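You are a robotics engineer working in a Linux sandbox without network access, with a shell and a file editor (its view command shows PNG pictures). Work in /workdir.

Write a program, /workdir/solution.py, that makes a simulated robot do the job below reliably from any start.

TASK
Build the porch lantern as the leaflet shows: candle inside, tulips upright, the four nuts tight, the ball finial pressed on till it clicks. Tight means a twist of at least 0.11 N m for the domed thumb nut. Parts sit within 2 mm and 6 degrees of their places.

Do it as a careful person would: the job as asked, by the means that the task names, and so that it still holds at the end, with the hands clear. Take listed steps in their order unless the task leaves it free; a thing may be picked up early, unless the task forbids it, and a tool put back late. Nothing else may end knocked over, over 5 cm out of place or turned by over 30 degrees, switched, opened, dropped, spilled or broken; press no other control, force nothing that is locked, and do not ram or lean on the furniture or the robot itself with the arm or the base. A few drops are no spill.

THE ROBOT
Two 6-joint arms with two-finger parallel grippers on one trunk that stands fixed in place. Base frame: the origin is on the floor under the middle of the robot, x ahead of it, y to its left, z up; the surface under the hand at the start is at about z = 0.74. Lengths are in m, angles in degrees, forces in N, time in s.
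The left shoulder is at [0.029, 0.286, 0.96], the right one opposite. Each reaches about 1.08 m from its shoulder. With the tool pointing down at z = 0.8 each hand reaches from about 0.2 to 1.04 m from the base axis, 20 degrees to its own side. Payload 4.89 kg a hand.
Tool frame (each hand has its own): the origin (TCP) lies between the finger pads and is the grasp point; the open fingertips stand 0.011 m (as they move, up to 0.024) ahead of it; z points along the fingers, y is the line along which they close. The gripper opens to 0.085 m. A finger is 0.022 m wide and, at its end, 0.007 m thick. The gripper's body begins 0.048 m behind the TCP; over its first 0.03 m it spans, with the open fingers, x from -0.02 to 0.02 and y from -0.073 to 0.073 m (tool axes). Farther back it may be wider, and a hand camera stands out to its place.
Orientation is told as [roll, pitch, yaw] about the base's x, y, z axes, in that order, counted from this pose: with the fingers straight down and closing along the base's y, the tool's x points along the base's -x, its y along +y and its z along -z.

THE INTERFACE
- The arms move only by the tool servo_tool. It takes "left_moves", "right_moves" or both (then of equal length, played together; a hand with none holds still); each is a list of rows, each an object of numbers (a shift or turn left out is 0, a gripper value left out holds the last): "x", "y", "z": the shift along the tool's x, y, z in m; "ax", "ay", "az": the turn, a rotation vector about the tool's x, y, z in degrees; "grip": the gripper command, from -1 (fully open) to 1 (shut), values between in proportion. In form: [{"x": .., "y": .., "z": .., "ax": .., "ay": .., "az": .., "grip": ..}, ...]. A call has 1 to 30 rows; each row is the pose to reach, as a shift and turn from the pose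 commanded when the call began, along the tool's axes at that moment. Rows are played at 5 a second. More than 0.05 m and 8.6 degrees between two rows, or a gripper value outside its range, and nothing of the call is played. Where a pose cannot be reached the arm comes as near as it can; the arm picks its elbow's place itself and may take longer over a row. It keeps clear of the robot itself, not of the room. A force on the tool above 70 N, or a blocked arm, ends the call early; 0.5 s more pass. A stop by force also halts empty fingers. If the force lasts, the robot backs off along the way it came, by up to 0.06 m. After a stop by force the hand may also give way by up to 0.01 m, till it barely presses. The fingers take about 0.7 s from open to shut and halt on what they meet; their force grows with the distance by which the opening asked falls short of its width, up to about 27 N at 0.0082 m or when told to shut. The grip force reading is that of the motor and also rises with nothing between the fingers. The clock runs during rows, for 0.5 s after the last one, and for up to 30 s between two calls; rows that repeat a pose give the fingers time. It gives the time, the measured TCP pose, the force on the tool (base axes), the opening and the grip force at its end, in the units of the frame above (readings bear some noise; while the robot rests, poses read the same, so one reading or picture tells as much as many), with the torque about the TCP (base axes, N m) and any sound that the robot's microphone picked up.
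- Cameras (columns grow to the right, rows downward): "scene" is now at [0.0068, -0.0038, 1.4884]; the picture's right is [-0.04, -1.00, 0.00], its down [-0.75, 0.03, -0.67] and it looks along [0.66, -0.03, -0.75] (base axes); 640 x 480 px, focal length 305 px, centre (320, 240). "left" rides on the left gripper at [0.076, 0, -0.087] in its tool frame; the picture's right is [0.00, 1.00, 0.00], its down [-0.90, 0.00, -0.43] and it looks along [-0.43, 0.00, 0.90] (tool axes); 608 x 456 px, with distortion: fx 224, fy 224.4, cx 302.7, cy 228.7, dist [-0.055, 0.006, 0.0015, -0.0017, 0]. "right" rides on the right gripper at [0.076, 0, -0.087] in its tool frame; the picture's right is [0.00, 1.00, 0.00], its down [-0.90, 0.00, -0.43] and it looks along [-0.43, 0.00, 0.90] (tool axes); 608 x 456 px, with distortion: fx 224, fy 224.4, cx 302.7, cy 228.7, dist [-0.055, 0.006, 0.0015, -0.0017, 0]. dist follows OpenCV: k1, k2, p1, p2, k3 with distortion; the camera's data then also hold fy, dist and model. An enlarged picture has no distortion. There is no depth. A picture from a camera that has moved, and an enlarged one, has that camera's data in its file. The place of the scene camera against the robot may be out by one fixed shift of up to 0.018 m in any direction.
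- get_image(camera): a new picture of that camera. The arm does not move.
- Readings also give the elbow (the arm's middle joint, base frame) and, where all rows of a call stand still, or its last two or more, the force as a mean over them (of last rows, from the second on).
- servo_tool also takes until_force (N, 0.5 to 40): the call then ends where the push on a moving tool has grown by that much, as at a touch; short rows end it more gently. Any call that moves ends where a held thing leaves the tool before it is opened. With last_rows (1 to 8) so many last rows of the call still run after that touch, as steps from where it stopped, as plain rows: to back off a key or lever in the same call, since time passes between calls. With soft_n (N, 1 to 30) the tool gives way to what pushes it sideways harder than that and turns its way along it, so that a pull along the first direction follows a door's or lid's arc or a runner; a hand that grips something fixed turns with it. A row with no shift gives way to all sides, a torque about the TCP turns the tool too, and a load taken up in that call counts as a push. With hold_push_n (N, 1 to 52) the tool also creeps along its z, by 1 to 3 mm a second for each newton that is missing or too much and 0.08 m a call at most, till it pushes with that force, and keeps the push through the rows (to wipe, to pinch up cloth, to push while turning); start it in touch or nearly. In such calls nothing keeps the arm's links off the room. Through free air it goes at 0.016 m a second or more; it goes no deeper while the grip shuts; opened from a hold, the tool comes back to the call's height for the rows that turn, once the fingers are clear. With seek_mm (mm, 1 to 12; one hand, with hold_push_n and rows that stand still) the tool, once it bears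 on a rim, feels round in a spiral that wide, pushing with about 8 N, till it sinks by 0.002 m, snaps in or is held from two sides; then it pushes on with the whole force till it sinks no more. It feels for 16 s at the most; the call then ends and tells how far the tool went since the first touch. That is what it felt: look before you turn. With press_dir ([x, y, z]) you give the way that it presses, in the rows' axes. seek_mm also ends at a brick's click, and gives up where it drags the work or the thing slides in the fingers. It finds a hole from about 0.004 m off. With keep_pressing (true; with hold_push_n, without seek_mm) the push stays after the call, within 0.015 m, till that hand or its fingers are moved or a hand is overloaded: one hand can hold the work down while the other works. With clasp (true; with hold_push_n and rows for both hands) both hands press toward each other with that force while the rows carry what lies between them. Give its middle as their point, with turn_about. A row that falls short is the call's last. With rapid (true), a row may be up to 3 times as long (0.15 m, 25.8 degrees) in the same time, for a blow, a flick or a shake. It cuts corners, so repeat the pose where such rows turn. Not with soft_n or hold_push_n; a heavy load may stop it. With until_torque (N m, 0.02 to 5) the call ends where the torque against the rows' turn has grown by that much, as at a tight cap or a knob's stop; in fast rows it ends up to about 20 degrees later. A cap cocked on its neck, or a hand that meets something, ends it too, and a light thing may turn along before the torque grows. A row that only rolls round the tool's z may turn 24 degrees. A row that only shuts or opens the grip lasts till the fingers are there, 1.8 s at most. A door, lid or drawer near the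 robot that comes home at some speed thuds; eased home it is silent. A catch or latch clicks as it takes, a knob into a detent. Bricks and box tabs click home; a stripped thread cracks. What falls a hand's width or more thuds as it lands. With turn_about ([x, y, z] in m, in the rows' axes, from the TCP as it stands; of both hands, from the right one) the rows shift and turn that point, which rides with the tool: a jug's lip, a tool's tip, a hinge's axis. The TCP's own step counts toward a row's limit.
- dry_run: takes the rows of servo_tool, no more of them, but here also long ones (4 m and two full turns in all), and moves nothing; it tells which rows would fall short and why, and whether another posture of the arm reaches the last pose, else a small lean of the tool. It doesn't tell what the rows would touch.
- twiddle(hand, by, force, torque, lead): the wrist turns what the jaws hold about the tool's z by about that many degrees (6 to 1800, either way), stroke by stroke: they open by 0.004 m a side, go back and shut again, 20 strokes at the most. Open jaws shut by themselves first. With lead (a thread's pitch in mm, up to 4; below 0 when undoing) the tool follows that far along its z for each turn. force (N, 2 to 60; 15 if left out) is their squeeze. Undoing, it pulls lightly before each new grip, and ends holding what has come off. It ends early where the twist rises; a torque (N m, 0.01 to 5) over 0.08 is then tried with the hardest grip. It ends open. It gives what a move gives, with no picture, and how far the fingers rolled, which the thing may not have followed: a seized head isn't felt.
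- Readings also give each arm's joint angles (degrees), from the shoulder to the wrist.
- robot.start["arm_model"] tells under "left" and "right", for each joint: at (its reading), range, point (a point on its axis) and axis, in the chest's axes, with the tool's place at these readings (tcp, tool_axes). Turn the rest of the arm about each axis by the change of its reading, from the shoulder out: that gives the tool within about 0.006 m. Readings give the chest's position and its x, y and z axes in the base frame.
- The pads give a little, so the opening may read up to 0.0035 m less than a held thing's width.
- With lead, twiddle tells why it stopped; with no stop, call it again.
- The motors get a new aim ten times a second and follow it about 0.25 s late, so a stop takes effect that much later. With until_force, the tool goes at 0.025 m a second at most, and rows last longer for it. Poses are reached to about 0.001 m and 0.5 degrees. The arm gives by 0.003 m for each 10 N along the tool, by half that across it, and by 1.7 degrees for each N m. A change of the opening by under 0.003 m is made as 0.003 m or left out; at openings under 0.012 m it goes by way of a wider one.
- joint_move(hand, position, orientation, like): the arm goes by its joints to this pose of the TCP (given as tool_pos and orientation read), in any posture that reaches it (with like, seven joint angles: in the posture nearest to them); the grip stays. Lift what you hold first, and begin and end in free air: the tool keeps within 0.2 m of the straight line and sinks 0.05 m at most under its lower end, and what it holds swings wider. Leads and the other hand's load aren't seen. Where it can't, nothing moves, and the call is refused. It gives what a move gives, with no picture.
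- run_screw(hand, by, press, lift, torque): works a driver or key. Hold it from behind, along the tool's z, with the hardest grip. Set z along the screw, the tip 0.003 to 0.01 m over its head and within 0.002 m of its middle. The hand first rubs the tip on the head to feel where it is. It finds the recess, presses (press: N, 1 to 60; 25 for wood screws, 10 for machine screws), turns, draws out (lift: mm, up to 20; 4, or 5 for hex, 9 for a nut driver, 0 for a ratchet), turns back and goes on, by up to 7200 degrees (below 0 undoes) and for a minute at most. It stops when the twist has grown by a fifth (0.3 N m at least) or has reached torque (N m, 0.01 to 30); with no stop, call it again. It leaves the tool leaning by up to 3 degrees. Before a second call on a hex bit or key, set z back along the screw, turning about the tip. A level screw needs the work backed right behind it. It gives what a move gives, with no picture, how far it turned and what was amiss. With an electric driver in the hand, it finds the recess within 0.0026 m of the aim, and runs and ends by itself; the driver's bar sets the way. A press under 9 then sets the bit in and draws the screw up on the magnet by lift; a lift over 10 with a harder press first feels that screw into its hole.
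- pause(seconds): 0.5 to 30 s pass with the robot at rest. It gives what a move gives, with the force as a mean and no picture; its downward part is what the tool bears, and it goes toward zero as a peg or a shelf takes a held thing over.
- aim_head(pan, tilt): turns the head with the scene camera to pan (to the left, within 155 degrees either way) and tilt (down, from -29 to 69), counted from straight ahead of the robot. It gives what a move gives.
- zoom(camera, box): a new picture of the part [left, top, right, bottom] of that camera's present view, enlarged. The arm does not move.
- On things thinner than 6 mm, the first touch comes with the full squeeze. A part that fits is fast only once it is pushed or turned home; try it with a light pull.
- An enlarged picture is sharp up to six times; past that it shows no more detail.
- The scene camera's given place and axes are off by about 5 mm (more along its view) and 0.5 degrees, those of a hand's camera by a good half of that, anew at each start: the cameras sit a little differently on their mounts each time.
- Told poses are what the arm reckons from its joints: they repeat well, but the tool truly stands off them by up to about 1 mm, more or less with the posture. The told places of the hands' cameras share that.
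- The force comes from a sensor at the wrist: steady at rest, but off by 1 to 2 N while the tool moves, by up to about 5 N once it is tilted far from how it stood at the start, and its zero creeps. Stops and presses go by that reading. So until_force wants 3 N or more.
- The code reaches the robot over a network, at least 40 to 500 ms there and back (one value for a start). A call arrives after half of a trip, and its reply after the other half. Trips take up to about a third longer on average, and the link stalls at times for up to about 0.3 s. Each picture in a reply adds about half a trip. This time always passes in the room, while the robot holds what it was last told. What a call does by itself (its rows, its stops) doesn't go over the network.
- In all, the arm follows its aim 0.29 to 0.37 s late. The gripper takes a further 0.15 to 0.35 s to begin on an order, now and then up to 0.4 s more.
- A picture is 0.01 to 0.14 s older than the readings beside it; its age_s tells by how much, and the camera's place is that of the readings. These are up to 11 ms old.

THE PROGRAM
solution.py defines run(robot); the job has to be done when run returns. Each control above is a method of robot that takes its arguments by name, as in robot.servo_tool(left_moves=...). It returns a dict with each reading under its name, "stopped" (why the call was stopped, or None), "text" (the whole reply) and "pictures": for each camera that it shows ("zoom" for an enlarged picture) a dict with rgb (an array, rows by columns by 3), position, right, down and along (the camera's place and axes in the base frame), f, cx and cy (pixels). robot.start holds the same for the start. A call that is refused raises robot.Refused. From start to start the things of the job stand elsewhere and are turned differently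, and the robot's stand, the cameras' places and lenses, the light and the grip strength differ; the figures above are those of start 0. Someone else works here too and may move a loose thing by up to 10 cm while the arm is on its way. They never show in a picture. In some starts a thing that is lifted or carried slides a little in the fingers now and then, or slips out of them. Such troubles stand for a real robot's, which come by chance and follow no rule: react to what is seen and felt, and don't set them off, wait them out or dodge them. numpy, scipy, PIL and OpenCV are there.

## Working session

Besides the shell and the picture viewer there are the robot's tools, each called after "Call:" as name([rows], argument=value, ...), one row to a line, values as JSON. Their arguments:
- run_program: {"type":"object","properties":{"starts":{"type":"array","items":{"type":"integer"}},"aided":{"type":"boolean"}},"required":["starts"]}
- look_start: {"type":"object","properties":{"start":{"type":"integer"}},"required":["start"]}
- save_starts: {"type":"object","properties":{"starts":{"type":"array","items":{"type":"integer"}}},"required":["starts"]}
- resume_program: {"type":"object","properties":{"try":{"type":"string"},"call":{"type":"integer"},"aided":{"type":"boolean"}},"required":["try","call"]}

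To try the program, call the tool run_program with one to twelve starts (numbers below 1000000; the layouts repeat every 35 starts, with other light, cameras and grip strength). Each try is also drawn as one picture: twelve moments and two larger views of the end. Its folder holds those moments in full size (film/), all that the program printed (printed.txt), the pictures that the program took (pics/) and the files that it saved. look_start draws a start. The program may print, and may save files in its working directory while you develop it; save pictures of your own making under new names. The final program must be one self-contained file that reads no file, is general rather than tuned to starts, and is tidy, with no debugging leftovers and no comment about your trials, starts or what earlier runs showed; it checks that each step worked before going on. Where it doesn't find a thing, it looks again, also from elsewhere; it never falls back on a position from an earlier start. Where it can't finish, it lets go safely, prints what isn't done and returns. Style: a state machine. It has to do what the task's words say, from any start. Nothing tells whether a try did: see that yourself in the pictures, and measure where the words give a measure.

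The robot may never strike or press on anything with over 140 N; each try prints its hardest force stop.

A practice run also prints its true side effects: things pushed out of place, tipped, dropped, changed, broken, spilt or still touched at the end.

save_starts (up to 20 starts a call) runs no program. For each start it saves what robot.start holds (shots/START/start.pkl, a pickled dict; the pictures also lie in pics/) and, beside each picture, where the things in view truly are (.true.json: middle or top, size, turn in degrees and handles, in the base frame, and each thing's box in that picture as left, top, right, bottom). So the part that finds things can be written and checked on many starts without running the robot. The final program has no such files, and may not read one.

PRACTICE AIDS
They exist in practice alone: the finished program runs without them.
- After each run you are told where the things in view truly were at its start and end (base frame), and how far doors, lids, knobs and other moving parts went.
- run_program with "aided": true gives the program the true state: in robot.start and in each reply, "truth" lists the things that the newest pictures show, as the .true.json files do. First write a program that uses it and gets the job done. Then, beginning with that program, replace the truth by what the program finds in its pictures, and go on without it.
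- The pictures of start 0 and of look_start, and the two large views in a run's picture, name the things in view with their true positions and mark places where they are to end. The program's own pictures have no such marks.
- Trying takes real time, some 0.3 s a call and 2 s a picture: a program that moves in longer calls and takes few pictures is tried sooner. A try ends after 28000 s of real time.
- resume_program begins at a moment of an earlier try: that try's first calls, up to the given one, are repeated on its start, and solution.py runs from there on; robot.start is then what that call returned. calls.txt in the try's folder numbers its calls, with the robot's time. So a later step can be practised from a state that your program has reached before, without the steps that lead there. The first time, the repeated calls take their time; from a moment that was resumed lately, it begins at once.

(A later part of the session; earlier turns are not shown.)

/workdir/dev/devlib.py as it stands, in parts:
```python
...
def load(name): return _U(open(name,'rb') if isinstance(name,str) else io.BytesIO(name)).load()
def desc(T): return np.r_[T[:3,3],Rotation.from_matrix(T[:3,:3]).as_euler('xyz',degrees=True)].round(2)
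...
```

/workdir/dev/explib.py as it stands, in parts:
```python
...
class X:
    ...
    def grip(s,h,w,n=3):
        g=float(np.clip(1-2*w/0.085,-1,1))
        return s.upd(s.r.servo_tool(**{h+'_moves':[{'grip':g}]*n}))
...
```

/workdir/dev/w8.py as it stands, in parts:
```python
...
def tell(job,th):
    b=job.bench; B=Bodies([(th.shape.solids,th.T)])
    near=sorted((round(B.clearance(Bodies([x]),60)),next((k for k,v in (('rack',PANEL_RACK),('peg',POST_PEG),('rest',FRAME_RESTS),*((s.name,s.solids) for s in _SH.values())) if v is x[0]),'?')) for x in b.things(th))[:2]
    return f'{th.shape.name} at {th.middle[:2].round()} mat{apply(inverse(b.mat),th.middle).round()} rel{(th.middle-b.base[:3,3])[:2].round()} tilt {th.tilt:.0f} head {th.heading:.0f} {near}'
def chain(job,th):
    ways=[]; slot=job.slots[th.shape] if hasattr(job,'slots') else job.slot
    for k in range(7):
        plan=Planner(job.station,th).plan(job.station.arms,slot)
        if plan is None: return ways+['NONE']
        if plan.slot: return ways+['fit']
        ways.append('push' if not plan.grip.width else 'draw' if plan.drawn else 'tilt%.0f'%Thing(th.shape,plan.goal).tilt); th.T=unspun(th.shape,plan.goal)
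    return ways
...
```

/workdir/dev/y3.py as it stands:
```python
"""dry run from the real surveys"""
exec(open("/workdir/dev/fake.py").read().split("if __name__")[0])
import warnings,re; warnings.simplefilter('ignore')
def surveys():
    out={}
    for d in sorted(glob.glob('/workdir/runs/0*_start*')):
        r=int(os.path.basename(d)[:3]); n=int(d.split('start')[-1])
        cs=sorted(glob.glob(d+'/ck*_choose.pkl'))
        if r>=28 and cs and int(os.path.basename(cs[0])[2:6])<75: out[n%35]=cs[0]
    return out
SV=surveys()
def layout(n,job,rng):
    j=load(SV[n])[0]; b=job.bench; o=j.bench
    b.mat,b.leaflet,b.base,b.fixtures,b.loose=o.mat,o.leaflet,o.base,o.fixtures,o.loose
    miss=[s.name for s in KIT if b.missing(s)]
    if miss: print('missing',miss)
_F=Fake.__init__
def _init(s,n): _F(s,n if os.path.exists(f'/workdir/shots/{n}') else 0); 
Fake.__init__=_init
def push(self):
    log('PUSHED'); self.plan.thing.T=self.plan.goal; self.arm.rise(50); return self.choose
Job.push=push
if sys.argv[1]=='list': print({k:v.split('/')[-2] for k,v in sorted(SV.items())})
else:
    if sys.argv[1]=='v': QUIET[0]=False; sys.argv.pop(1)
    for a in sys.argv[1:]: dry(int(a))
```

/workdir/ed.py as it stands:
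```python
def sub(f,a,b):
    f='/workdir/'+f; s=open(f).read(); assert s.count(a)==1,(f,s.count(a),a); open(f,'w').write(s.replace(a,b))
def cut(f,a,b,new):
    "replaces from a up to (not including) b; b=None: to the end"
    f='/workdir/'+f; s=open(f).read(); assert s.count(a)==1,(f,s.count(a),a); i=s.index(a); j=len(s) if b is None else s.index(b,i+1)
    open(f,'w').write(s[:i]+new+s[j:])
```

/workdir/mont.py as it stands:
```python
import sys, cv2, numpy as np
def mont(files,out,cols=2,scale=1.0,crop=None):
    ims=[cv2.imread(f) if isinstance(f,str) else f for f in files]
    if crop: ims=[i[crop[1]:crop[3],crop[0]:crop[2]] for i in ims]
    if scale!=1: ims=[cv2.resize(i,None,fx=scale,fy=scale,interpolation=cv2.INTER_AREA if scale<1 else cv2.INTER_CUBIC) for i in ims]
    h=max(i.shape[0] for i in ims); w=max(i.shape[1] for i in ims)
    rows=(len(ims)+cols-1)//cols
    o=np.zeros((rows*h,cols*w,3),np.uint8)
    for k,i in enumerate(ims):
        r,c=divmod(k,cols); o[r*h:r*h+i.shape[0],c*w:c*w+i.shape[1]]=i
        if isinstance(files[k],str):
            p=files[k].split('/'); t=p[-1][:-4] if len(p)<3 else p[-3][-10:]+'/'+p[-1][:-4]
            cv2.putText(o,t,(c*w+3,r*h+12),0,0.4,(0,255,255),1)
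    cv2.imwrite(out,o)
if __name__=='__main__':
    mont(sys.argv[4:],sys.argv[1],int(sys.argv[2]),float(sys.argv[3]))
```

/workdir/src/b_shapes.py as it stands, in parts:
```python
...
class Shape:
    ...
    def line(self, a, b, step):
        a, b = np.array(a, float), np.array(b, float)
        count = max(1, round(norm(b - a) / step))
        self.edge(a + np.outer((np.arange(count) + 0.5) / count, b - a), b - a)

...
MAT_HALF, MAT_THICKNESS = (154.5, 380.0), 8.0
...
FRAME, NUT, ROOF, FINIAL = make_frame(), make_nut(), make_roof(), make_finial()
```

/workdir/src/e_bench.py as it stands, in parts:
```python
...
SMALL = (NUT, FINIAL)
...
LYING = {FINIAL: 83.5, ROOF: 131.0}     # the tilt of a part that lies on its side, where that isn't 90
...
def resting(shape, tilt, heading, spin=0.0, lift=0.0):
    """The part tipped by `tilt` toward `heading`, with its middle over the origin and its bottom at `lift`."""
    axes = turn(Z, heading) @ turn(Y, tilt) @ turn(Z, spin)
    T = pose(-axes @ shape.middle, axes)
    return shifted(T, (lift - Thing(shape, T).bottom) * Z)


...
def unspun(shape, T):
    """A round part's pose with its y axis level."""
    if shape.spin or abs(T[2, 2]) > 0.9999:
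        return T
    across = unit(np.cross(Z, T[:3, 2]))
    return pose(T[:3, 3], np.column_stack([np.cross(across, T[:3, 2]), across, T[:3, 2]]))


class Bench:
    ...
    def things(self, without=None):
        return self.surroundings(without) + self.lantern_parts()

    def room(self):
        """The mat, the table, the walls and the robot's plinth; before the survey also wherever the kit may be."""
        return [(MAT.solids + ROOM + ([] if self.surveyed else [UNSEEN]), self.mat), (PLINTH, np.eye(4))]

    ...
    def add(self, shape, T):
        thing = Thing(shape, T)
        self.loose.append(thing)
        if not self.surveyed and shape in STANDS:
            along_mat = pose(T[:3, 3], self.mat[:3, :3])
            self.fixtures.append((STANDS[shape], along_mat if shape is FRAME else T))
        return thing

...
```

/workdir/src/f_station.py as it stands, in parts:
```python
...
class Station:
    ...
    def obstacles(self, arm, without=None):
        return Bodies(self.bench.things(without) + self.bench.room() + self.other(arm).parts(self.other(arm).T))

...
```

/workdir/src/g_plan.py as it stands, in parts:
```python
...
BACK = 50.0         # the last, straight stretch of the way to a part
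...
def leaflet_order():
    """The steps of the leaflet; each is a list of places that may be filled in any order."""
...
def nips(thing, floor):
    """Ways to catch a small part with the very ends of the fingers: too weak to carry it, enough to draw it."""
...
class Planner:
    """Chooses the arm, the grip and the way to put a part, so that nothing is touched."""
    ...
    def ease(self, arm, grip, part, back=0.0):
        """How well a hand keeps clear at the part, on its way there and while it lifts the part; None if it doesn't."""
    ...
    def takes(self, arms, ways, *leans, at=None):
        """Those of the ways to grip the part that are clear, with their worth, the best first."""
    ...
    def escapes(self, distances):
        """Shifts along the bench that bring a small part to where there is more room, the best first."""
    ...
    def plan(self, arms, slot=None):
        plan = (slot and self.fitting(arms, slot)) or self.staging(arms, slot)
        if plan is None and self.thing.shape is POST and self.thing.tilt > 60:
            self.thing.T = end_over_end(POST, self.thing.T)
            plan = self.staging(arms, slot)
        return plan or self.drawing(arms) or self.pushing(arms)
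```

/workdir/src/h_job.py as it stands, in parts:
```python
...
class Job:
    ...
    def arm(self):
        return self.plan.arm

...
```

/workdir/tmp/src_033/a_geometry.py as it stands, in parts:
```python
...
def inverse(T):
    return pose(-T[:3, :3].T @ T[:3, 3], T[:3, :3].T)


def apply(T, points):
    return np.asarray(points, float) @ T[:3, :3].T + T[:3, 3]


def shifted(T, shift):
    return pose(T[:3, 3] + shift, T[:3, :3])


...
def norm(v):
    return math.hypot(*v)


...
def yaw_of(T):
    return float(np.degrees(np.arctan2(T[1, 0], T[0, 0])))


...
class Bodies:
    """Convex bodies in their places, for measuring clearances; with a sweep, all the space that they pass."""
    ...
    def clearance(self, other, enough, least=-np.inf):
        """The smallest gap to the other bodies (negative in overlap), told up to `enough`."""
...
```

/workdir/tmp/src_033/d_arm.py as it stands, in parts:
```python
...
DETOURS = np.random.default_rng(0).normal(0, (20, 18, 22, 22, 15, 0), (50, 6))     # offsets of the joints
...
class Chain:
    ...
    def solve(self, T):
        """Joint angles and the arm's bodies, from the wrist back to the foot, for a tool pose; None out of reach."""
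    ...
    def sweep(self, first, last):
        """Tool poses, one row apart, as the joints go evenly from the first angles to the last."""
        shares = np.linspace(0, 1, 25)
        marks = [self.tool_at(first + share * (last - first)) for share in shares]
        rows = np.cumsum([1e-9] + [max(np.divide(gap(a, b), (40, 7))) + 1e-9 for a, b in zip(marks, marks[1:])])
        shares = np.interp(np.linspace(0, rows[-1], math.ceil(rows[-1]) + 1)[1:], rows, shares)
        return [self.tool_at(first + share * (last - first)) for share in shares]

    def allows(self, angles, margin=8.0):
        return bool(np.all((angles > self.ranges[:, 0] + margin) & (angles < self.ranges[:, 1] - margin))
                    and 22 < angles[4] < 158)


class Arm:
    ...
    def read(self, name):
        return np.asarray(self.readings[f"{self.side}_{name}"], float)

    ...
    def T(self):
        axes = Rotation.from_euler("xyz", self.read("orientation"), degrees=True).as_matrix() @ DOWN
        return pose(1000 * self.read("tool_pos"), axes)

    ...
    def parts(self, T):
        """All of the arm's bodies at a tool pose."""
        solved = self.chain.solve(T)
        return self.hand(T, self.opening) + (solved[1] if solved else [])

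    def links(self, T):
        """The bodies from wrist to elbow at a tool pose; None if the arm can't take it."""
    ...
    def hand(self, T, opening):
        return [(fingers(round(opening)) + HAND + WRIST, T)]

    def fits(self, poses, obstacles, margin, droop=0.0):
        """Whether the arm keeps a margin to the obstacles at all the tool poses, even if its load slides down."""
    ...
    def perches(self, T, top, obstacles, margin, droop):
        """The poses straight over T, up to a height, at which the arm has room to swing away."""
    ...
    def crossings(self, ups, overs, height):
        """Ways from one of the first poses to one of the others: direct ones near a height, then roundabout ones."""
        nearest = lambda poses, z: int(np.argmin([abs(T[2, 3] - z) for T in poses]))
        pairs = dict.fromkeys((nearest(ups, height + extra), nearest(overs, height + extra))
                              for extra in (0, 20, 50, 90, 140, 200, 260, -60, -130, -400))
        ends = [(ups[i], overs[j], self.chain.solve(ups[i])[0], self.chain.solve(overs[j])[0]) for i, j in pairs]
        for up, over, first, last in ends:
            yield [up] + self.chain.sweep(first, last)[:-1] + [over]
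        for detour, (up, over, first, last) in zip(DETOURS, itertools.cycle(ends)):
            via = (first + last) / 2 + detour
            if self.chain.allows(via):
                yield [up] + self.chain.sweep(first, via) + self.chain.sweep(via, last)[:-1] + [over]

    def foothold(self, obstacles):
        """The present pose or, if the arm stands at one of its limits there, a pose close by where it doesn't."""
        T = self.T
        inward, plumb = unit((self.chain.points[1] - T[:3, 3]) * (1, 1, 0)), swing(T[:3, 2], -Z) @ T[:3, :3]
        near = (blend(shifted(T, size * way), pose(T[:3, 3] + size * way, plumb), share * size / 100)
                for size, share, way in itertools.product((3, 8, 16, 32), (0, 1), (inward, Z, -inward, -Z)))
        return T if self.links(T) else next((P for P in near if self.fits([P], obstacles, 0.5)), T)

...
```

```bash
cd /workdir/dev; cat > y4.py <<'E'
exec(open("/workdir/dev/off.py").read())
class Stress(Job): pass
job=load('/workdir/runs/037_start63/ck0670_choose.pkl')[0]; st=job.station; arm=st.arms[0]; oth=st.arms[1]
print(desc(arm.T),desc(arm.home),desc(oth.T),desc(oth.home),desc(job.bench.base),desc(job.bench.mat))
obs=st.obstacles(arm)
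print('links',arm.links(arm.T) is not None,arm.chain.solve(arm.T)[0],arm.chain.solve(arm.home)[0])
start=arm.foothold(obs); h=max(arm.T[2,3],arm.home[2,3])
for m in (14,6,2):
    print(m,[len(arm.perches(T,h+260,obs,m,0)) for T in (start,arm.home)])
for name,o in (('things',Bodies(job.bench.things())),('room',Bodies(job.bench.room())),('other',Bodies(oth.parts(oth.T)))):
    print(name,[round(Bodies([x]).clearance(o,60),1) for x in arm.hand(arm.T,arm.opening)+arm.links(arm.T)])
for rise in range(0,200,15):
    P=shifted(arm.T,rise*Z); s=arm.chain.solve(P); print(rise,s[0],arm.links(P) is not None, arm.fits([P],obs,2))
E
OMP_NUM_THREADS=1 python3 y4.py; OMP_NUM_THREADS=1 python3 w8.py 037
```

```text
[ 351.9 -304.5  950.6  166.9   25.6 -144.6] [ 480.    519.13 1078.98  180.      0.    180.  ] [ 479.8 -380.5 1079.4  180.     0.1  180. ] [ 480.   -380.87 1078.98  180.      0.    180.  ] [538.4   75.23 748.12   0.     0.    -0.01] [498.87  75.7  748.12  -0.     0.     0.06]
links True [ 64.87  59.41  27.83  68.5  111.94 106.9 ] [-31.33 -10.51 108.86  98.35  90.   -31.36]
14 [3, 18]
6 [4, 18]
2 [4, 18]
things [60, 60, 60, 60, 60]
room [60, 60, 60, 60, 60]
other [np.float64(33.2), np.float64(37.9), np.float64(44.0), np.float64(39.1), 60]
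0 [ 64.87  59.41  27.83  68.5  111.94 106.9 ] True True
15 [ 64.87  59.72  25.02  66.   111.94 106.9 ] True True
30 [ 64.87  60.32  21.66  63.23 111.94 106.9 ] True True
45 [ 64.87  61.33  17.45  60.04 111.94 106.9 ] True True
57:709 nut at [ 547. -214.] mat[ -48. -174.    8.] rel[  -7. -164.] tilt 90 head 14 [(1, 'rack'), (8, 'nut')] NONE
63:498 nut at [645. 383.] mat[146. 307.   8.] rel[106. 307.] tilt 90 head -121 [(1, 'rest'), (60, 'base')] NONETraceback (most recent call last):
  File "/workdir/dev/y4.py", line 13, in <module>
    P=shifted(arm.T,rise*Z); s=arm.chain.solve(P); print(rise,s[0],arm.links(P) is not None, arm.fits([P],obs,2))
                                                              ~^^^
TypeError: 'NoneType' object is not subscriptable
```

```bash
cd /workdir/dev; cat > y4.py <<'E'
exec(open("/workdir/dev/off.py").read())
import time
class Stress(Job): pass
job=load('/workdir/runs/037_start63/ck0670_choose.pkl')[0]; st=job.station; arm=st.arms[0]; oth=st.arms[1]
obs=st.obstacles(arm)
start=arm.foothold(obs); h=max(arm.T[2,3],arm.home[2,3])
for m in (14,6):
  ups,overs=[arm.perches(T,h+260,obs,m,0) for T in (start,arm.home)]
  first,last=arm.chain.solve(ups[0])[0],arm.chain.solve(overs[0])[0]
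  for share in (0.5,0.25,0.1):
    ok=0;t=time.time()
    for d in DETOURS:
        via=first+share*(last-first)+d
        if arm.chain.allows(via):
            way=[ups[0]]+arm.chain.sweep(first,via)+arm.chain.sweep(via,last)
            ok+=arm.fits(way,obs,m)
    print(m,share,ok,time.time()-t)
  way=arm.line(overs[0],30,ups[0]); print('line',arm.fits(way,obs,m))
  for p in arm.chain.sweep(first,last)[:12]: print(desc(p),arm.links(p) is not None,Bodies(arm.hand(p,arm.opening)).clearance(obs,30),arm.links(p) and Bodies(arm.links(p)).clearance(obs,30))
E
OMP_NUM_THREADS=1 python3 y4.py; cat /tmp/y3a.txt /tmp/y3b.txt
```

```text
14 0.5 0 1.2869236469268799
14 0.25 2 0.9223043918609619
14 0.1 0 0.7788505554199219
line True
[ 384.1  -283.95  961.23  165.5    23.85 -145.77] True -7.804028662928204 -0.27582877107550985
[ 414.98 -261.44  971.66  164.31   22.01 -146.86] True -39.94079828031903 -4.262305832407165
[ 444.37 -237.01  981.87  163.33   20.12 -147.89] True -19.303001899483974 0.6807899692420847
[ 472.15 -210.74  991.85  162.54   18.19 -148.87] True -20.577921540344107 21.8235174516862
[ 498.29 -182.59 1001.61  161.95   16.23 -149.81] True -1.985319954192562 30
[ 522.55 -152.74 1011.11  161.55   14.24 -150.72] True 30 30
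[ 544.81 -121.32 1020.3   161.34   12.27 -151.63] True 30 30
[ 564.91  -88.44 1029.17  161.32   10.31 -152.55] True 30 30
[ 582.76  -54.22 1037.69  161.48    8.39 -153.49] True 30 30
[ 598.25  -18.7  1045.84  161.83    6.52 -154.46] True 30 30
[ 611.24   17.93 1053.58  162.35    4.72 -155.49] True 30 30
[ 621.59   55.46 1060.86  163.05    3.02 -156.58] True 30 30
6 0.5 1 0.8521959781646729
6 0.25 4 0.9207882881164551
6 0.1 0 0.8400201797485352
line True
[ 384.1  -283.95  961.23  165.5    23.85 -145.77] True -7.804028662928204 -0.27582877107550985
[ 414.98 -261.44  971.66  164.31   22.01 -146.86] True -39.94079828031903 -4.262305832407165
[ 444.37 -237.01  981.87  163.33   20.12 -147.89] True -19.303001899483974 0.6807899692420847
[ 472.15 -210.74  991.85  162.54   18.19 -148.87] True -20.577921540344107 21.8235174516862
[ 498.29 -182.59 1001.61  161.95   16.23 -149.81] True -1.985319954192562 30
[ 522.55 -152.74 1011.11  161.55   14.24 -150.72] True 30 30
[ 544.81 -121.32 1020.3   161.34   12.27 -151.63] True 30 30
[ 564.91  -88.44 1029.17  161.32   10.31 -152.55] True 30 30
[ 582.76  -54.22 1037.69  161.48    8.39 -153.49] True 30 30
[ 598.25  -18.7  1045.84  161.83    6.52 -154.46] True 30 30
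[ 611.24   17.93 1053.58  162.35    4.72 -155.49] True 30 30
[ 621.59   55.46 1060.86  163.05    3.02 -156.58] True 30 30
0 | 0 | base | [615.  -6.  87.] | rows | 3774 | grasps | 23 | 37s |  [1209] leave post left | # the lantern is built
Traceback (most recent call last):
  File "/workdir/dev/y3.py", line 26, in <module>
    for a in sys.argv[1:]: dry(int(a))
                           ~~~^^^^^^^^
  File "<string>", line 65, in dry
  File "/workdir/dev/y3.py", line 13, in layout
    j=load(SV[n])[0]; b=job.bench; o=j.bench
      ~~~~^^^^^^^
  File "/workdir/dev/devlib.py", line 27, in load
    def load(name): return _U(open(name,'rb') if isinstance(name,str) else io.BytesIO(name)).load()
                           ~~~~~~~~~~~~~~~~~~~~~~~~~~~~~~~~~~~~~~~~~~~~~~~~~~~~~~~~~~~~~~~~~~~~~~^^
  File "/workdir/dev/devlib.py", line 19, in persistent_load
    if p[0]=='cls': return globals()[p[1]]
                           ~~~~~~~~~^^^^^^
KeyError: 'Stress'
```

```bash
cd /workdir; python3 - <<'E'
from ed import *
sub('src/d_arm.py','''            yield [up] + self.chain.sweep(first, last)[:-1] + [over]
''','''            yield [up] + self.chain.sweep(first, last)[:-1] + [over]
        for up, over, _, _ in ends:
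            yield [up] + self.line(over, 25, up)
''')
E
cd dev; sed -i 's/^SV=surveys()/SV=surveys()\nclass Stress(Job): pass/' y3.py; cat /tmp/y3a.txt; pgrep -fa y3.py; python3 - <<'E'
import pickle
s=pickle.load(open('/workdir/shots/0/start.pkl','rb')); print(s['arm_model']['left']['range'])
E
(OMP_NUM_THREADS=1 python3 y3.py 15 16 17 18 19 20 21 22 23 24 26 27 28 30 > /tmp/y3b.txt 2>&1 &)
```

```text
0 | 0 | base | [615.  -6.  87.] | rows | 3774 | grasps | 23 | 37s |  [1209] leave post left | # the lantern is built
[[-170.0, 170.0], [-95.0, 112.0], [0.0, 0.0], [2.0, 164.0], [-66.0, 273.0], [-170.0, 170.0], [-175.0, 175.0]]
```

```bash
sleep 60; cat /tmp/y3a.txt /tmp/y3b.txt; ps -o etime,time,cmd -p 21610
```

```text
0 | 0 | base | [615.  -6.  87.] | rows | 3774 | grasps | 23 | 37s |  [1209] leave post left | # the lantern is built
1 | 0 | base | [575.  31.  91.] | rows | 3586 | grasps | 22 | 32s | # the lantern is built
3 | 0 | base | [474.  73.   1.] | rows | 3859 | grasps | 24 | 37s | # the lantern is built
    ELAPSED     TIME CMD
```

```bash
cd /workdir; cat dev/t_tul.py | head -30; python3 - <<'E'
import json,collections
c=collections.Counter()
for n in range(35):
    seen={}
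    for cam in ('scene','left','right'):
        for t in json.load(open(f'/workdir/shots/{n}/pics/000_{cam}.true.json'))['things']: seen[(t['name'],tuple(t['centre']))]=t
    for t in seen.values(): c[(t['name'],t.get('tilt'))]+=1
for k in sorted(c,key=str): print(k,c[k])
E
```

```text
from off import *
ims=[]
for n in range(25):
    st=pickle.load(open(f'/workdir/shots/{n}/start.pkl','rb')); v=View(st['pictures']['scene'])
    tr=json.load(open(glob.glob(f'/workdir/shots/{n}/**/*scene*.true.json',recursive=True)[0]))
    tr=tr if isinstance(tr,list) else tr.get('things',tr)
    c=np.mean([t['centre'] for t in tr if 'panel' in t['name']],axis=0)*1000
    p=v.project(c)[0].astype(int); s=int(v.f*105/norm(v.eye-c))
    im=v.rgb[p[1]-s:p[1]+s,p[0]-int(s*.7):p[0]+int(s*.7),::-1]
    im=cv2.resize(im,(170,240),interpolation=cv2.INTER_CUBIC); ims.append(cv2.normalize(im,None,0,300,cv2.NORM_MINMAX))
ims+= [0*ims[0]]*2
cv2.imwrite('/workdir/tmp/m.png',np.vstack([np.hstack(ims[k:k+9]) for k in (0,9,18)]))
('battery candle', 0) 32
('battery candle', 16) 2
('battery candle', 18) 1
('candle holder', 0) 30
('candle holder', 17) 1
('candle holder', 19) 1
('candle holder', 22) 1
('candle holder', 25) 1
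('candle holder', 26) 1
('domed thumb nut', 90) 105
('grooved corner post', 0) 140
('lantern base', 0) 35
('lantern roof', 0) 25
('lantern roof', 10) 2
('lantern roof', 11) 1
('lantern roof', 12) 1
('lantern roof', 13) 3
('lantern roof', 14) 1
('lantern roof', 16) 2
('lantern top frame', 0) 35
('tulip panel', 0) 140
```

```bash
cd /workdir/dev; sed -e 's/range(25)/range(25,35)/' -e 's/ims+= .*//' -e 's/ims\[k:k+9\]/ims[k:k+5]/' -e 's/(0,9,18)/(0,5)/' -e 's/(170,240)/(255,360)/' t_tul.py > t_tul2.py; python3 t_tul2.py; cat /tmp/y3a.txt /tmp/y3b.txt
```

```text
0 | 0 | base | [615.  -6.  87.] | rows | 3774 | grasps | 23 | 37s |  [1209] leave post left | # the lantern is built
1 | 0 | base | [575.  31.  91.] | rows | 3586 | grasps | 22 | 32s | # the lantern is built
3 | 0 | base | [474.  73.   1.] | rows | 3859 | grasps | 24 | 37s | # the lantern is built
15 | 0 | base | [509.  84.   8.] | rows | 4005 | grasps | 25 | 67s |  [1355] leave panel left | # the lantern is built
```

View /workdir/tmp/m.png

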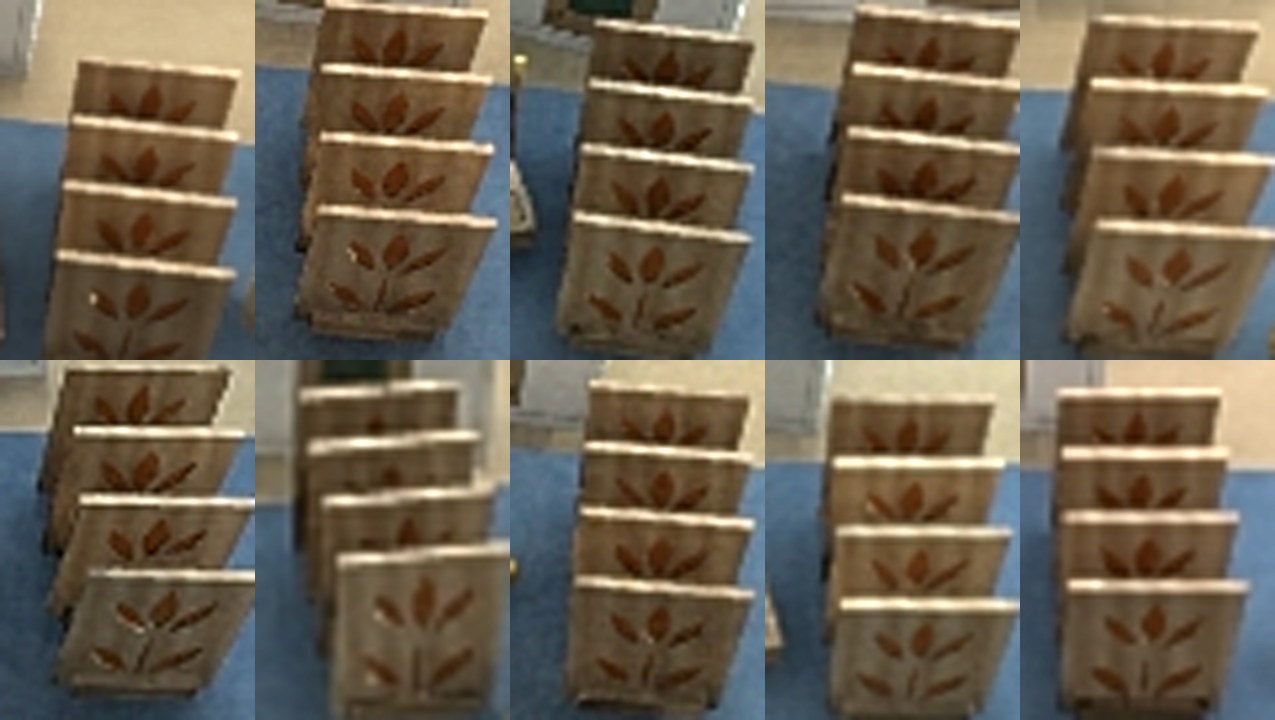

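```bash
sleep 480; cat /tmp/y3a.txt /tmp/y3b.txt
```

```text
0 | 0 | base | [615.  -6.  87.] | rows | 3774 | grasps | 23 | 37s |  [1209] leave post left | # the lantern is built
1 | 0 | base | [575.  31.  91.] | rows | 3586 | grasps | 22 | 32s | # the lantern is built
3 | 0 | base | [474.  73.   1.] | rows | 3859 | grasps | 24 | 37s | # the lantern is built
4 | 0 | base | [552. -44.  80.] | rows | 4027 | grasps | 25 | 53s |  [440] leave holder right |  [553] leave holder left |  [737] leave holder right | # the lantern is built
5 | 0 | base | [776.  45.  14.] | rows | 3789 | grasps | 23 | 40s | # the lantern is built
6 | 0 | base | [535.  59.  -0.] | rows | 3579 | grasps | 22 | 39s |  [496] leave holder right | # the lantern is built
7 | 0 | base | [682.   4.  19.] | rows | 3719 | grasps | 23 | 30s | # the lantern is built
8 | 0 | base | [521. -66.  16.] | rows | 3876 | grasps | 24 | 39s | # the lantern is built
9 | 0 | base | [485. 110.  -0.] | rows | 3939 | grasps | 24 | 36s |  [464] leave holder left | # the lantern is built
10 | 0 | base | [412. -35.  76.] | rows | 4078 | grasps | 25 | 35s | # the lantern is built
11 | 0 | base | [714.  27.  18.] | rows | 3696 | grasps | 23 | 32s | # the lantern is built
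Traceback (most recent call last):
  File "/workdir/dev/y3.py", line 26, in <module>
    if sys.argv[1]=='v': QUIET[0]=False; sys.argv.pop(1)
                           ^^^^^^^^^^^
  File "<string>", line 65, in dry
  File "/workdir/dev/y3.py", line 13, in layout
    def layout(n,job,rng):
          ^^^^^^^^^^^
  File "/workdir/dev/devlib.py", line 27, in load
    def load(name): return _U(open(name,'rb') if isinstance(name,str) else io.BytesIO(name)).load()
                           ~~~~~~~~~~~~~~~~~~~~~~~~~~~~~~~~~~~~~~~~~~~~~~~~~~~~~~~~~~~~~~~~~~~~~~^^
  File "/workdir/dev/devlib.py", line 19, in persistent_load
    if p[0]=='cls': return globals()[p[1]]
                           ~~~~~~~~~^^^^^^
KeyError: 'Stress'
15 | 0 | base | [509.  84.   8.] | rows | 4005 | grasps | 25 | 67s |  [1355] leave panel left | # the lantern is built
16 | 0 | base | [451.  75.  58.] | rows | 3766 | grasps | 23 | 39s | # the lantern is built
17 | 0 | base | [635. -29.  90.] | rows | 3764 | grasps | 23 | 43s |  [512] leave holder left | # the lantern is built
18 | 0 | base | [614. 121.  12.] | rows | 3902 | grasps | 25 | 30s | # the lantern is built
19 | 0 | base | [411.  65.  -0.] | rows | 4005 | grasps | 24 | 43s |  [495] leave holder left | # the lantern is built
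20 | 0 | base | [678.   8.  -0.] | rows | 4014 | grasps | 24 | 29s |  [518] leave holder left |  [677] leave holder left | # the lantern is built
21 | 0 | base | [633. -63.  -1.] | rows | 3771 | grasps | 18 | 31s | # PUSHED | # choose: no way to take a nut | # not done: nut, roof, finial
22 | 0 | base | [554. -50.  -0.] | rows | 3841 | grasps | 24 | 32s | # the lantern is built
23 | 0 | base | [361.  52.  10.] | rows | 4329 | grasps | 26 | 41s |  [475] leave holder right |  [639] leave holder left | # the lantern is built
24 | 0 | base | [442.  38.  68.] | rows | 3907 | grasps | 23 | 28s |  [494] leave holder right | # the lantern is built
26 | 0 | base | [309.  54.  80.] | rows | 4019 | grasps | 24 | 30s |  [500] leave holder left | # the lantern is built
27 | 0 | base | [519. 104.  23.] | rows | 4031 | grasps | 25 | 27s | # the lantern is built
28 | 0 | base | [539.  76.   0.] | rows | 3672 | grasps | 23 | 34s | # the lantern is built
30 | 0 | base | [369. -38.  -3.] | rows | 3793 | grasps | 22 | 31s |  [482] leave holder right | # the lantern is built
```

```bash
cd /workdir/dev; (OMP_NUM_THREADS=1 python3 y3.py 12 13 14 > /tmp/y3a.txt 2>&1 &); OMP_NUM_THREADS=1 python3 y3.py v 21 > /tmp/f21.txt; grep -n -B12 -A8 PUSHED /tmp/f21.txt | cut -c1-180 | head -50; grep "found a" ../runs/036_start56/log.txt | head -18 | tail -5;  grep "found a" ../runs/030_start21/log.txt | head -18 | tail -5; cat > y5.py <<'E'
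exec(open("/workdir/dev/off.py").read())
class Stress(Job): pass
exec(open("/workdir/dev/w8.py").read().split("def tell")[1].join(["def tell",""]).split("if __name__")[0])
for d in sys.argv[1:]:
    job=load(sorted(glob.glob(f'/workdir/runs/{d}/ck*_choose.pkl'))[0])[0]; b=job.bench; job.slots={st[0].shape:st[0] for st in leaflet_order()}
    print(d,'leaflet',desc(inverse(b.mat)@b.leaflet))
    for t in list(b.loose):
        if t.shape in SMALL: print(tell(job,t),*chain(job,t))
E
OMP_NUM_THREADS=1 python3 y5.py 036_start56 030_start21
```

```text
1- [0] survey  
2-  . cast left [0. 0. 0.]
3-  . calibrated left [0. 0. 0. 0. 0. 0.] [633.34 -63.45 748.35   0.     0.    -1.35]
4-  . cast right [0. 0. 0.]
5-  . calibrated right [0. 0. 0. 0. 0. 0.] [633.34 -63.45 748.35   0.     0.    -1.35]
6- [360] choose  
7- [360] locate holder left
8- [393] approach holder left
9-  . plan stage [-18.43  18.79 -17.31 -65.   -30.52 -90.  ] [ 680.48   21.73  774.98 -155.     -0.     89.61] -299.23158460039997
10- [421] grasp holder left
11-  . free [ 0.  0.  0. -0.  0.  0.]
12- [439] push holder left
13:# PUSHED
14- [445] choose holder left
15- [445] locate holder right
16- [490] approach holder right
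17-  . plan fit [  0.     0.    28.11 180.     0.   165.  ] [ 476.04 -401.12  776.45 -179.99   -0.    164.99] 14.476570225671407
18- [514] grasp holder right
19-  . free [0. 0. 0. 0. 0. 0.]
20-  . grasp 0.0 43.8 43.8 [0. 0. 0.] [0. 0. 0. 0. 0. 0.]
21- [538] lift holder right
--
304- [3002] hunt nut 
305- [3156] choose nut 
306- [3156] hunt nut 
307- [3364] choose nut 
308- [3364] hunt nut 
309- [3580] choose nut 
310- [3580] hunt nut 
311- [3756] choose nut 
312- [3756] hunt nut 
313- [3756] finish nut 
314- [3771] report nut 
315-# not done: nut, roof, finial
316:21 | 0 | base | [633. -63.  -1.] | rows | 3771 | grasps | 18 | 32s | # PUSHED | # choose: no way to take a nut | # not done: nut, roof, finial
  . found a nut [ 378.5 -129.2  748.3] tilt 90.0 merit 0.78
  . found a nut [513.3 284.6 756.4] tilt 90.0 merit 0.73
  . found a nut [582.4 155.6 756.6] tilt 90.01 merit 0.7
  . found a nut [666.4  52.  756.6] tilt 90.0 merit 0.67
  . found a holder [ 636.6 -445.9  748.7] tilt 1.09 merit 0.76
  . found a finial [429.9 -48.6 758.3] tilt 83.5 merit 0.75
  . found a nut [ 379.  -129.7  748.9] tilt 86.79 merit 0.79
  . found a nut [513.6 285.6 756.4] tilt 90.0 merit 0.78
  . found a nut [583.3 156.  756.5] tilt 90.0 merit 0.77
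  . found a nut [667.4  52.2 756.5] tilt 90.01 merit 0.71
036_start56 leaflet [192.68   7.71  -8.     0.    -0.     2.72]
finial at [430. -49.] mat[-113.   -2.   10.] rel[-204.   15.] tilt 83 head 140 [(60, 'base'), (60, 'candle')] tilt0 fit
nut at [ 378. -129.] mat[-163.  -83.    0.] rel[-255.  -66.] tilt 90 head -77 [(60, 'base'), (60, 'candle')] NONE
nut at [513. 285.] mat[-31. 332.   8.] rel[-120.  348.] tilt 90 head -71 [(31, 'frame'), (37, 'rest')] tilt90 tilt0 fit
nut at [582. 156.] mat[ 39. 204.   8.] rel[-51. 219.] tilt 90 head -151 [(12, 'frame'), (18, 'post')] push tilt0 fit
nut at [666.  52.] mat[123. 101.   8.] rel[ 33. 115.] tilt 90 head 149 [(23, 'post'), (33, 'peg')] push tilt90 tilt0 fit
030_start21 leaflet [196.29   8.99  -6.36   0.14   0.19   2.43]
finial at [430. -49.] mat[-113.   -2.   10.] rel[-203.   15.] tilt 83 head 140 [(60, 'base'), (60, 'candle')] tilt0 fit
nut at [ 379. -130.] mat[-163.  -83.    1.] rel[-254.  -66.] tilt 87 head -78 [(60, 'base'), (60, 'candle')] NONE
nut at [514. 286.] mat[-32. 333.   8.] rel[-120.  349.] tilt 90 head -71 [(31, 'frame'), (59, 'rest')] tilt90 tilt0 fit
nut at [583. 156.] mat[ 39. 204.   8.] rel[-50. 220.] tilt 90 head -148 [(12, 'frame'), (19, 'post')] push tilt0 fit
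nut at [667.  52.] mat[124. 101.   8.] rel[ 34. 116.] tilt 90 head 150 [(23, 'post'), (34, 'peg')] push tilt90 tilt0 fit
```

```bash
cd /workdir/runs; grep -n "plan " 030_start21/log.txt | grep -n "" | sed -n '12,40p' | cut -c1-170; grep -n -A14 "plan stage.*\[ *3[5-9].* -1[0-9][0-9]\." 030_start21/log.txt | cut -c1-170 | head -60; grep -n -A14 "plan stage.*\[ *3[5-9].* -1[0-9][0-9]\." 036_start56/log.txt | cut -c1-170 | head -40; grep -n "" /tmp/f21.txt | sed -n '190,300p' | grep "plan\|#" | cut -c1-150
```

```text
12:261:  . plan fit [ 49.5   -0.    17.23 180.     0.    90.  ] [ 620.72  296.06  777.72 -179.98   -0.01  179.49] 13.3
13:290:  . plan stage [-19.23   0.    24.03 180.   -55.    -0.  ] [458.55  66.73 775.66 180.    35.   149.89] -85.68
14:303:  . plan fit [  0.     0.    27.44 180.     0.   -60.  ] [467.76  57.61 775.77 180.    -0.   150.02] 12.89
15:345:  . plan stage [-19.22   0.    24.03 180.   -55.    -0.  ] [517.65 271.53 775.66 180.    34.99 -71.2 ] -85.82
16:358:  . plan fit [  0.     0.    27.44 180.     0.    -0.  ] [ 484.63  282.7   775.77  179.99   -0.   -180.  ] 11.83
17:393:  . plan stage [-19.24   0.    24.03 180.   -55.    -0.  ] [ 571.92  148.06  775.66  180.     35.   -148.2 ] -86.02
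18:406:  . plan fit [  0.     0.    27.44 180.     0.    15.  ] [514.44 207.23 775.78 180.    -0.   165.  ] 13.51
19:441:  . plan stage [ -19.42   -1.53   10.3   -90.     -0.   -108.  ] [ 376.46 -128.39  767.84 -180.    -18.   -169.27] -191.24
20:450:  . plan stage [-17.21  -6.    10.3  -90.     0.   -90.  ] [ 358.47 -161.8   765.63  180.      0.   -169.11] -113.35
21:463:  . plan stage [-19.23   0.    24.03 180.   -55.    -0.  ] [ 431.12 -176.45  775.66  180.     35.    -60.11] -85.68
22:476:  . plan fit [  0.     0.    27.44 180.     0.    45.  ] [ 421.41 -167.78  775.77 -180.     -0.   -165.02] 14.2
23:511:  . plan fit [  0.    0.   65.4 180.    0.  105. ] [ 667.82 -377.09  813.78 -180.     -0.03  169.51] 13.5
24:535:  . plan stage [-16.    0.   29.7 180.  -55.   -0. ] [420.58 -39.67 775.92 180.    28.5  139.79] -86.43
25:548:  . plan fit [  0.     0.    33.78 180.     0.   -30.  ] [ 422.77  -46.7   782.12  179.99    0.   -150.02] 13.95
441:  . plan stage [ -19.42   -1.53   10.3   -90.     -0.   -108.  ] [ 376.46 -128.39  767.84 -180.    -18.   -169.27] -191.24
442-  . measure nut [ 376.17 -118.13  748.34  180.     89.99  100.65] 0.77 0.99 151
443- [477 t=1643 k151] grasp nut right
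444-  . grasp 34.8 20.7 20.6 [-0.9 -0.5  2. ] [-0.06 -0.1  -0.48  0.06 -0.3   0.15]
445- [481 t=1654 k151] draw nut right
446- [482 t=1657 k151] leave nut right
447- [484 t=1661 k151] choose nut right
448- [484 t=1661 k151] locate nut right
449-  . measure nut [ 362.42 -150.55  748.43    0.     90.    -79.11] 0.79 1.0 85
450:  . plan stage [-17.21  -6.    10.3  -90.     0.   -90.  ] [ 358.47 -161.8   765.63  180.      0.   -169.11] -113.35
451-  . measure nut [ 361.45 -150.73  748.42    0.     90.    -79.23] 0.84 1.0 73
452- [489 t=1674 k153] grasp nut right
453-  . grasp 34.3 20.7 20.6 [-1.  -0.9  1.8] [ 0.09  0.49 -0.07  0.3  -0.3   0.07]
454- [493 t=1685 k153] lift nut right
455-  . held  [ 0.03  0.14  0.12 -0.    0.    0.05] 0.87 0.93 50 0.87 0.89
456- [495 t=1687 k154] set_down nut right
457-  . held  [ 0.07  0.06  0.03 -0.01  0.    0.15] 0.92 0.96 43 0.92 0.9
458-  . down 1.11 [-1.1 -0.2  2. ]
459- [499 t=1696 k155] leave nut right
460- [501 t=1700 k155] choose nut right
461- [501 t=1700 k155] locate nut right
462-  . measure nut [ 419.14 -155.62  756.43   -0.     90.    -60.11] 0.9 1.0 76
463-  . plan stage [-19.23   0.    24.03 180.   -55.    -0.  ] [ 431.12 -176.45  775.66  180.     35.    -60.11] -85.68
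464-  . measure nut [ 419.39 -155.5   756.16    0.     89.98  -59.83] 0.82 1.0 167
477:  . plan stage [ -19.42   -1.53   10.3   -90.      0.   -108.  ] [ 376.68 -128.5   767.82 -180.    -18.   -169.42] -191.24
478-  . measure nut [ 376.25 -118.03  748.43   -0.     90.    -79.43] 0.81 0.99 149
479- [432 t=1169 k135] grasp nut right
480-  . free [-0.5  -0.13  0.42  0.08 -0.1   0.06]
481-  . grasp 42.5 20.7 20.6 [-0.9  0.3  0. ] [-0.42 -0.21  0.55  0.08 -0.1   0.06]
482- [436 t=1184 k135] draw nut right
483- [438 t=1190 k135] leave nut right
484- [440 t=1194 k135] choose nut right
485- [440 t=1194 k135] locate nut right
486-  . measure nut [ 431.46 -118.82  756.4     0.     89.99  -79.5 ] 0.88 1.0 79
487- [442 t=1199 k136] approach nut right
488-  . plan stage [-19.24   0.    24.03 180.   -55.    -0.  ] [ 435.84 -142.44  775.64  180.     34.99  -79.5 ] -85.8
489-  . measure nut [ 431.5  -118.81  756.37   -0.     89.98  -79.25] 0.88 1.0 170
490- [445 t=1209 k137] grasp nut right
491-  . free [-0.33 -0.21  0.37  0.1  -0.02 -0.29]
--
698:  . plan stage [ -27.28    5.27   10.3   -90.     -0.   -123.  ] [ 377.71 -249.58  775.68  180.    -33.    151.18] -191.98
699-  . measure nut [ 378.06 -237.87  748.35    0.     90.   -118.83] 0.82 1.0 155
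700- [618 t=1712 k180] grasp nut right
701-  . free [-0.45 -0.67 -0.38  0.32 -0.4  -0.03]
702-  . grasp 42.8 15.2 20.6 [ 1.3 -2.3 10.7] [ 0.02 -0.35 -3.29  0.36 -0.5   0.06]
703-# grasp: the fingers missed the nut
704-  . 
705- [622 t=1723 k180] recover nut right
706-  . verify nut [511.6  288.18 756.47] 0.0 0.0 0
707-  . verify nut [582.4  155.56 756.56] 0.0 0.0 0
708-  . verify nut [666.45  52.04 756.56] 0.0 0.0 0
709-  . verify roof [ 641.7  -450.42  777.33] 0.88 0.0 8
710-  . verify nut [ 373.1  -246.9   748.35] 0.79 1.0 73
711- [626 t=1734 k180] choose nut 
712- [626 t=1734 k180] locate nut right
--
715:  . plan stage [ -27.28    5.27   10.3   -90.     -0.   -123.  ] [ 377.27 -250.15  775.68  180.    -33.    148.07] -191.99
716-  . measure nut [ 378.4  -238.53  748.29    0.     90.   -122.05] 0.8 1.0 155
717- [630 t=1747 k182] grasp nut right
718-  . free [-0.19 -0.01 -0.16 -0.17 -0.1  -0.04]
719-  . grasp 43.1 15.2 20.6 [ 1.  -1.3  8.4] [ 0.3   0.01 -3.06 -0.07 -0.2  -0.04]
720-# grasp: the fingers missed the nut
721-  . 
722- [634 t=1759 k182] recover nut right
200:# fitted a frame
204:  . plan stage [-19.27   0.    24.03 180.   -55.    -0.  ] [517.77 271.67 775.68 180.    35.   -70.83] -85.81905203509581
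215:  . plan fit [  0.     0.    27.44 180.     0.    -0.  ] [484.19 281.63 775.79 180.     0.   180.  ] 13.401784249924246
229:# the nut stands 0.14 N m
232:# fitted a nut
236:  . plan stage [-19.12   0.    24.03 180.   -55.    -0.  ] [ 570.43  148.83  775.68 -180.     35.01 -150.66] -85.79932644476732
247:  . plan fit [  0.     0.    27.44 180.     0.   -15.  ] [ 483.67  206.64  775.79 -180.      0.    165.  ] 11.648852950981212
261:# the nut stands 0.14 N m
264:# fitted a nut
268:  . plan stage [-19.12   0.    24.03 180.   -55.    -0.  ] [654.97 104.09 775.68 180.    35.   149.08] -86.23761056999196
279:  . plan fit [  0.     0.    27.44 180.     0.   -30.  ] [ 467.95  101.74  775.79 -180.      0.    150.  ] 13.426254770496294
293:# the nut stands 0.14 N m
296:# fitted a nut
298:# choose: no way to take a nut
```

```bash
cd /workdir/dev; cat > y6.py <<'E'
exec(open("/workdir/dev/off.py").read())
class Stress(Job): pass
for d in ('036_start56','030_start21'):
    job=load(sorted(glob.glob(f'/workdir/runs/{d}/ck*_choose.pkl'))[0])[0]; b=job.bench
    t=min(b.loose,key=lambda t:norm(t.middle-(378,-129,748))); P=Planner(job.station,t); arms=job.station.arms
    print(d,apply(inverse(b.mat),t.middle),t.heading-yaw_of(b.mat),'nips',len(nips(t,b.mat[2,3]-8)),'takes',len(P.takes(arms,nips)),'esc',len(P.escapes((20,35,55))))
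    for g in nips(t,b.mat[2,3]-8):
        T=t.T@g.T; print(desc(T),g.width,round(Bodies(arms[1].hand(T,g.gape)).clearance(P.room,5),2),P.ease(arms[1],g,t.T,BACK))
    break
job=load('/workdir/runs/036_start56/'+[os.path.basename(f) for f in sorted(glob.glob('/workdir/runs/036_start56/ck*')) if int(os.path.basename(f)[2:6])<=432][-1])[0]
b=job.bench; print([(apply(inverse(b.mat),t.middle),t.heading) for t in b.loose if t.shape is NUT])
E
OMP_NUM_THREADS=1 python3 y6.py; cat /tmp/y3a.txt
```

```text
036_start56 [-163.35  -82.51    0.03] -76.5715895974112 nips 20 takes 0 esc 20
[ 378.4  -128.91  765.75 -180.      0.    103.03] 16.2 -6.5 None
[ 378.06 -127.47  767.96 -180.    -18.    103.03] 16.2 -6.52 None
[ 378.73 -130.36  767.96  180.     18.    103.03] 16.2 -6.52 None
[ 379.6  -134.12  767.8   180.    -33.    103.03] 16.2 -6.58 None
[ 377.19 -123.71  767.8   180.     33.    103.03] 16.2 -6.58 None
[ 378.46 -129.2   765.61 -180.      0.   -166.97] 20.6 -6.23 None
[ 376.98 -129.55  767.82 -180.    -18.   -166.97] 20.6 -0.2 None
[ 379.95 -128.86  767.82 -180.     18.   -166.97] 20.6 -4.36 None
[ 383.59 -128.02  767.68 -180.    -33.   -166.97] 20.6 -1.9 None
[ 373.33 -130.39  767.68 -180.     33.   -166.97] 20.6 -2.5 None
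[ 378.4  -128.91  765.75 -180.      0.    -76.97] 16.2 -6.5 None
[ 378.73 -130.36  767.96  180.    -18.    -76.97] 16.2 -6.52 None
[ 378.06 -127.47  767.96  180.     18.    -76.97] 16.2 -6.52 None
[ 377.19 -123.71  767.8   180.    -33.    -76.97] 16.2 -6.58 None
[ 379.6  -134.12  767.8  -180.     33.    -76.97] 16.2 -6.58 None
[ 378.46 -129.2   765.61  180.      0.     13.03] 20.6 -6.23 None
[ 379.95 -128.86  767.82  180.    -18.     13.03] 20.6 -4.36 None
[ 376.98 -129.55  767.82  180.     18.     13.03] 20.6 -0.2 None
[ 373.33 -130.39  767.68  180.    -33.     13.03] 20.6 -2.5 None
[ 383.59 -128.02  767.68  180.     33.     13.03] 20.6 -1.9 None
[(array([-163.35,  -82.51,    0.03]), -76.96501403066748), (array([-31.4 , 332.25,   8.1 ]), -70.83147557479096), (array([ 38.63, 203.65,   8.25]), -150.659499328687), (array([123.38, 100.71,   8.25]), 149.0815799224677)]
12 | 0 | base | [470.  88.  88.] | rows | 4018 | grasps | 25 | 36s |  [1031] leave post left | # the lantern is built
13 | 0 | base | [421. -51.  66.] | rows | 4158 | grasps | 25 | 29s |  [465] leave holder left | # the lantern is built
```

```bash
cd /workdir/dev; cat > y7.py <<'E'
"coverage for small parts against the mat's edge"
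exec(open("/workdir/dev/off.py").read())
class Stress(Job): pass
exec(open("/workdir/dev/w8.py").read().split("def tell")[1].join(["def tell",""]).split("if __name__")[0])
job=load(sorted(glob.glob(f'/workdir/runs/{sys.argv[1]}/ck*_choose.pkl'))[0])[0]; b=job.bench; job.slots={st[0].shape:st[0] for st in leaflet_order()}
b.loose=[]; y=float(sys.argv[2])
for shape in (NUT,FINIAL):
  for clear in (-1.5,0,1.5):
    row=[]
    for h in range(0,181,15):
        T=resting(shape,LYING.get(shape,90),h); c=apply(T,shape.corners); reach=c[c[:,2]<=8.3][:,0].max()
        t=b.add(shape,unspun(shape,b.mat@shifted(T,(-MAT_HALF[0]-reach-clear,y,-8))))
        p=Planner(job.station,t).plan(job.station.arms,job.slots[shape]); b.loose=[]
        row.append('----' if p is None else 'push' if not p.grip.width else 'draw' if p.drawn else 'take')
    print(shape.name,clear,*row,flush=True)
E
(OMP_NUM_THREADS=1 python3 y7.py 036_start56 -82 > /tmp/a.txt &); OMP_NUM_THREADS=1 python3 y7.py 035_start60 250; sleep 5; cat /tmp/a.txt /tmp/y3a.txt
```

```text
nut -1.5 draw ---- ---- ---- ---- ---- draw ---- ---- ---- ---- draw draw
nut 0 draw draw ---- ---- ---- ---- draw draw ---- ---- ---- draw draw
nut 1.5 take draw ---- ---- ---- draw draw draw ---- ---- ---- draw draw
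finial -1.5 draw draw draw draw draw draw draw draw draw draw draw take take
finial 0 draw draw draw draw draw draw draw draw draw draw draw take take
finial 1.5 draw draw draw draw draw draw take draw draw draw draw take take
nut -1.5 take take ---- ---- ---- ---- take ---- ---- ---- take take take
nut 0 take take ---- ---- ---- ---- take draw ---- ---- take take take
nut 1.5 take take ---- ---- ---- draw take take ---- ---- take take take
finial -1.5 take draw draw draw draw take take draw draw draw take take take
finial 0 take draw draw draw draw take take draw draw draw take take take
12 | 0 | base | [470.  88.  88.] | rows | 4018 | grasps | 25 | 36s |  [1031] leave post left | # the lantern is built
13 | 0 | base | [421. -51.  66.] | rows | 4158 | grasps | 25 | 29s |  [465] leave holder left | # the lantern is built
14 | 0 | base | [427. -18.  80.] | rows | 4093 | grasps | 25 | 31s |  [481] leave holder left | # PUSHED | # the lantern is built
```

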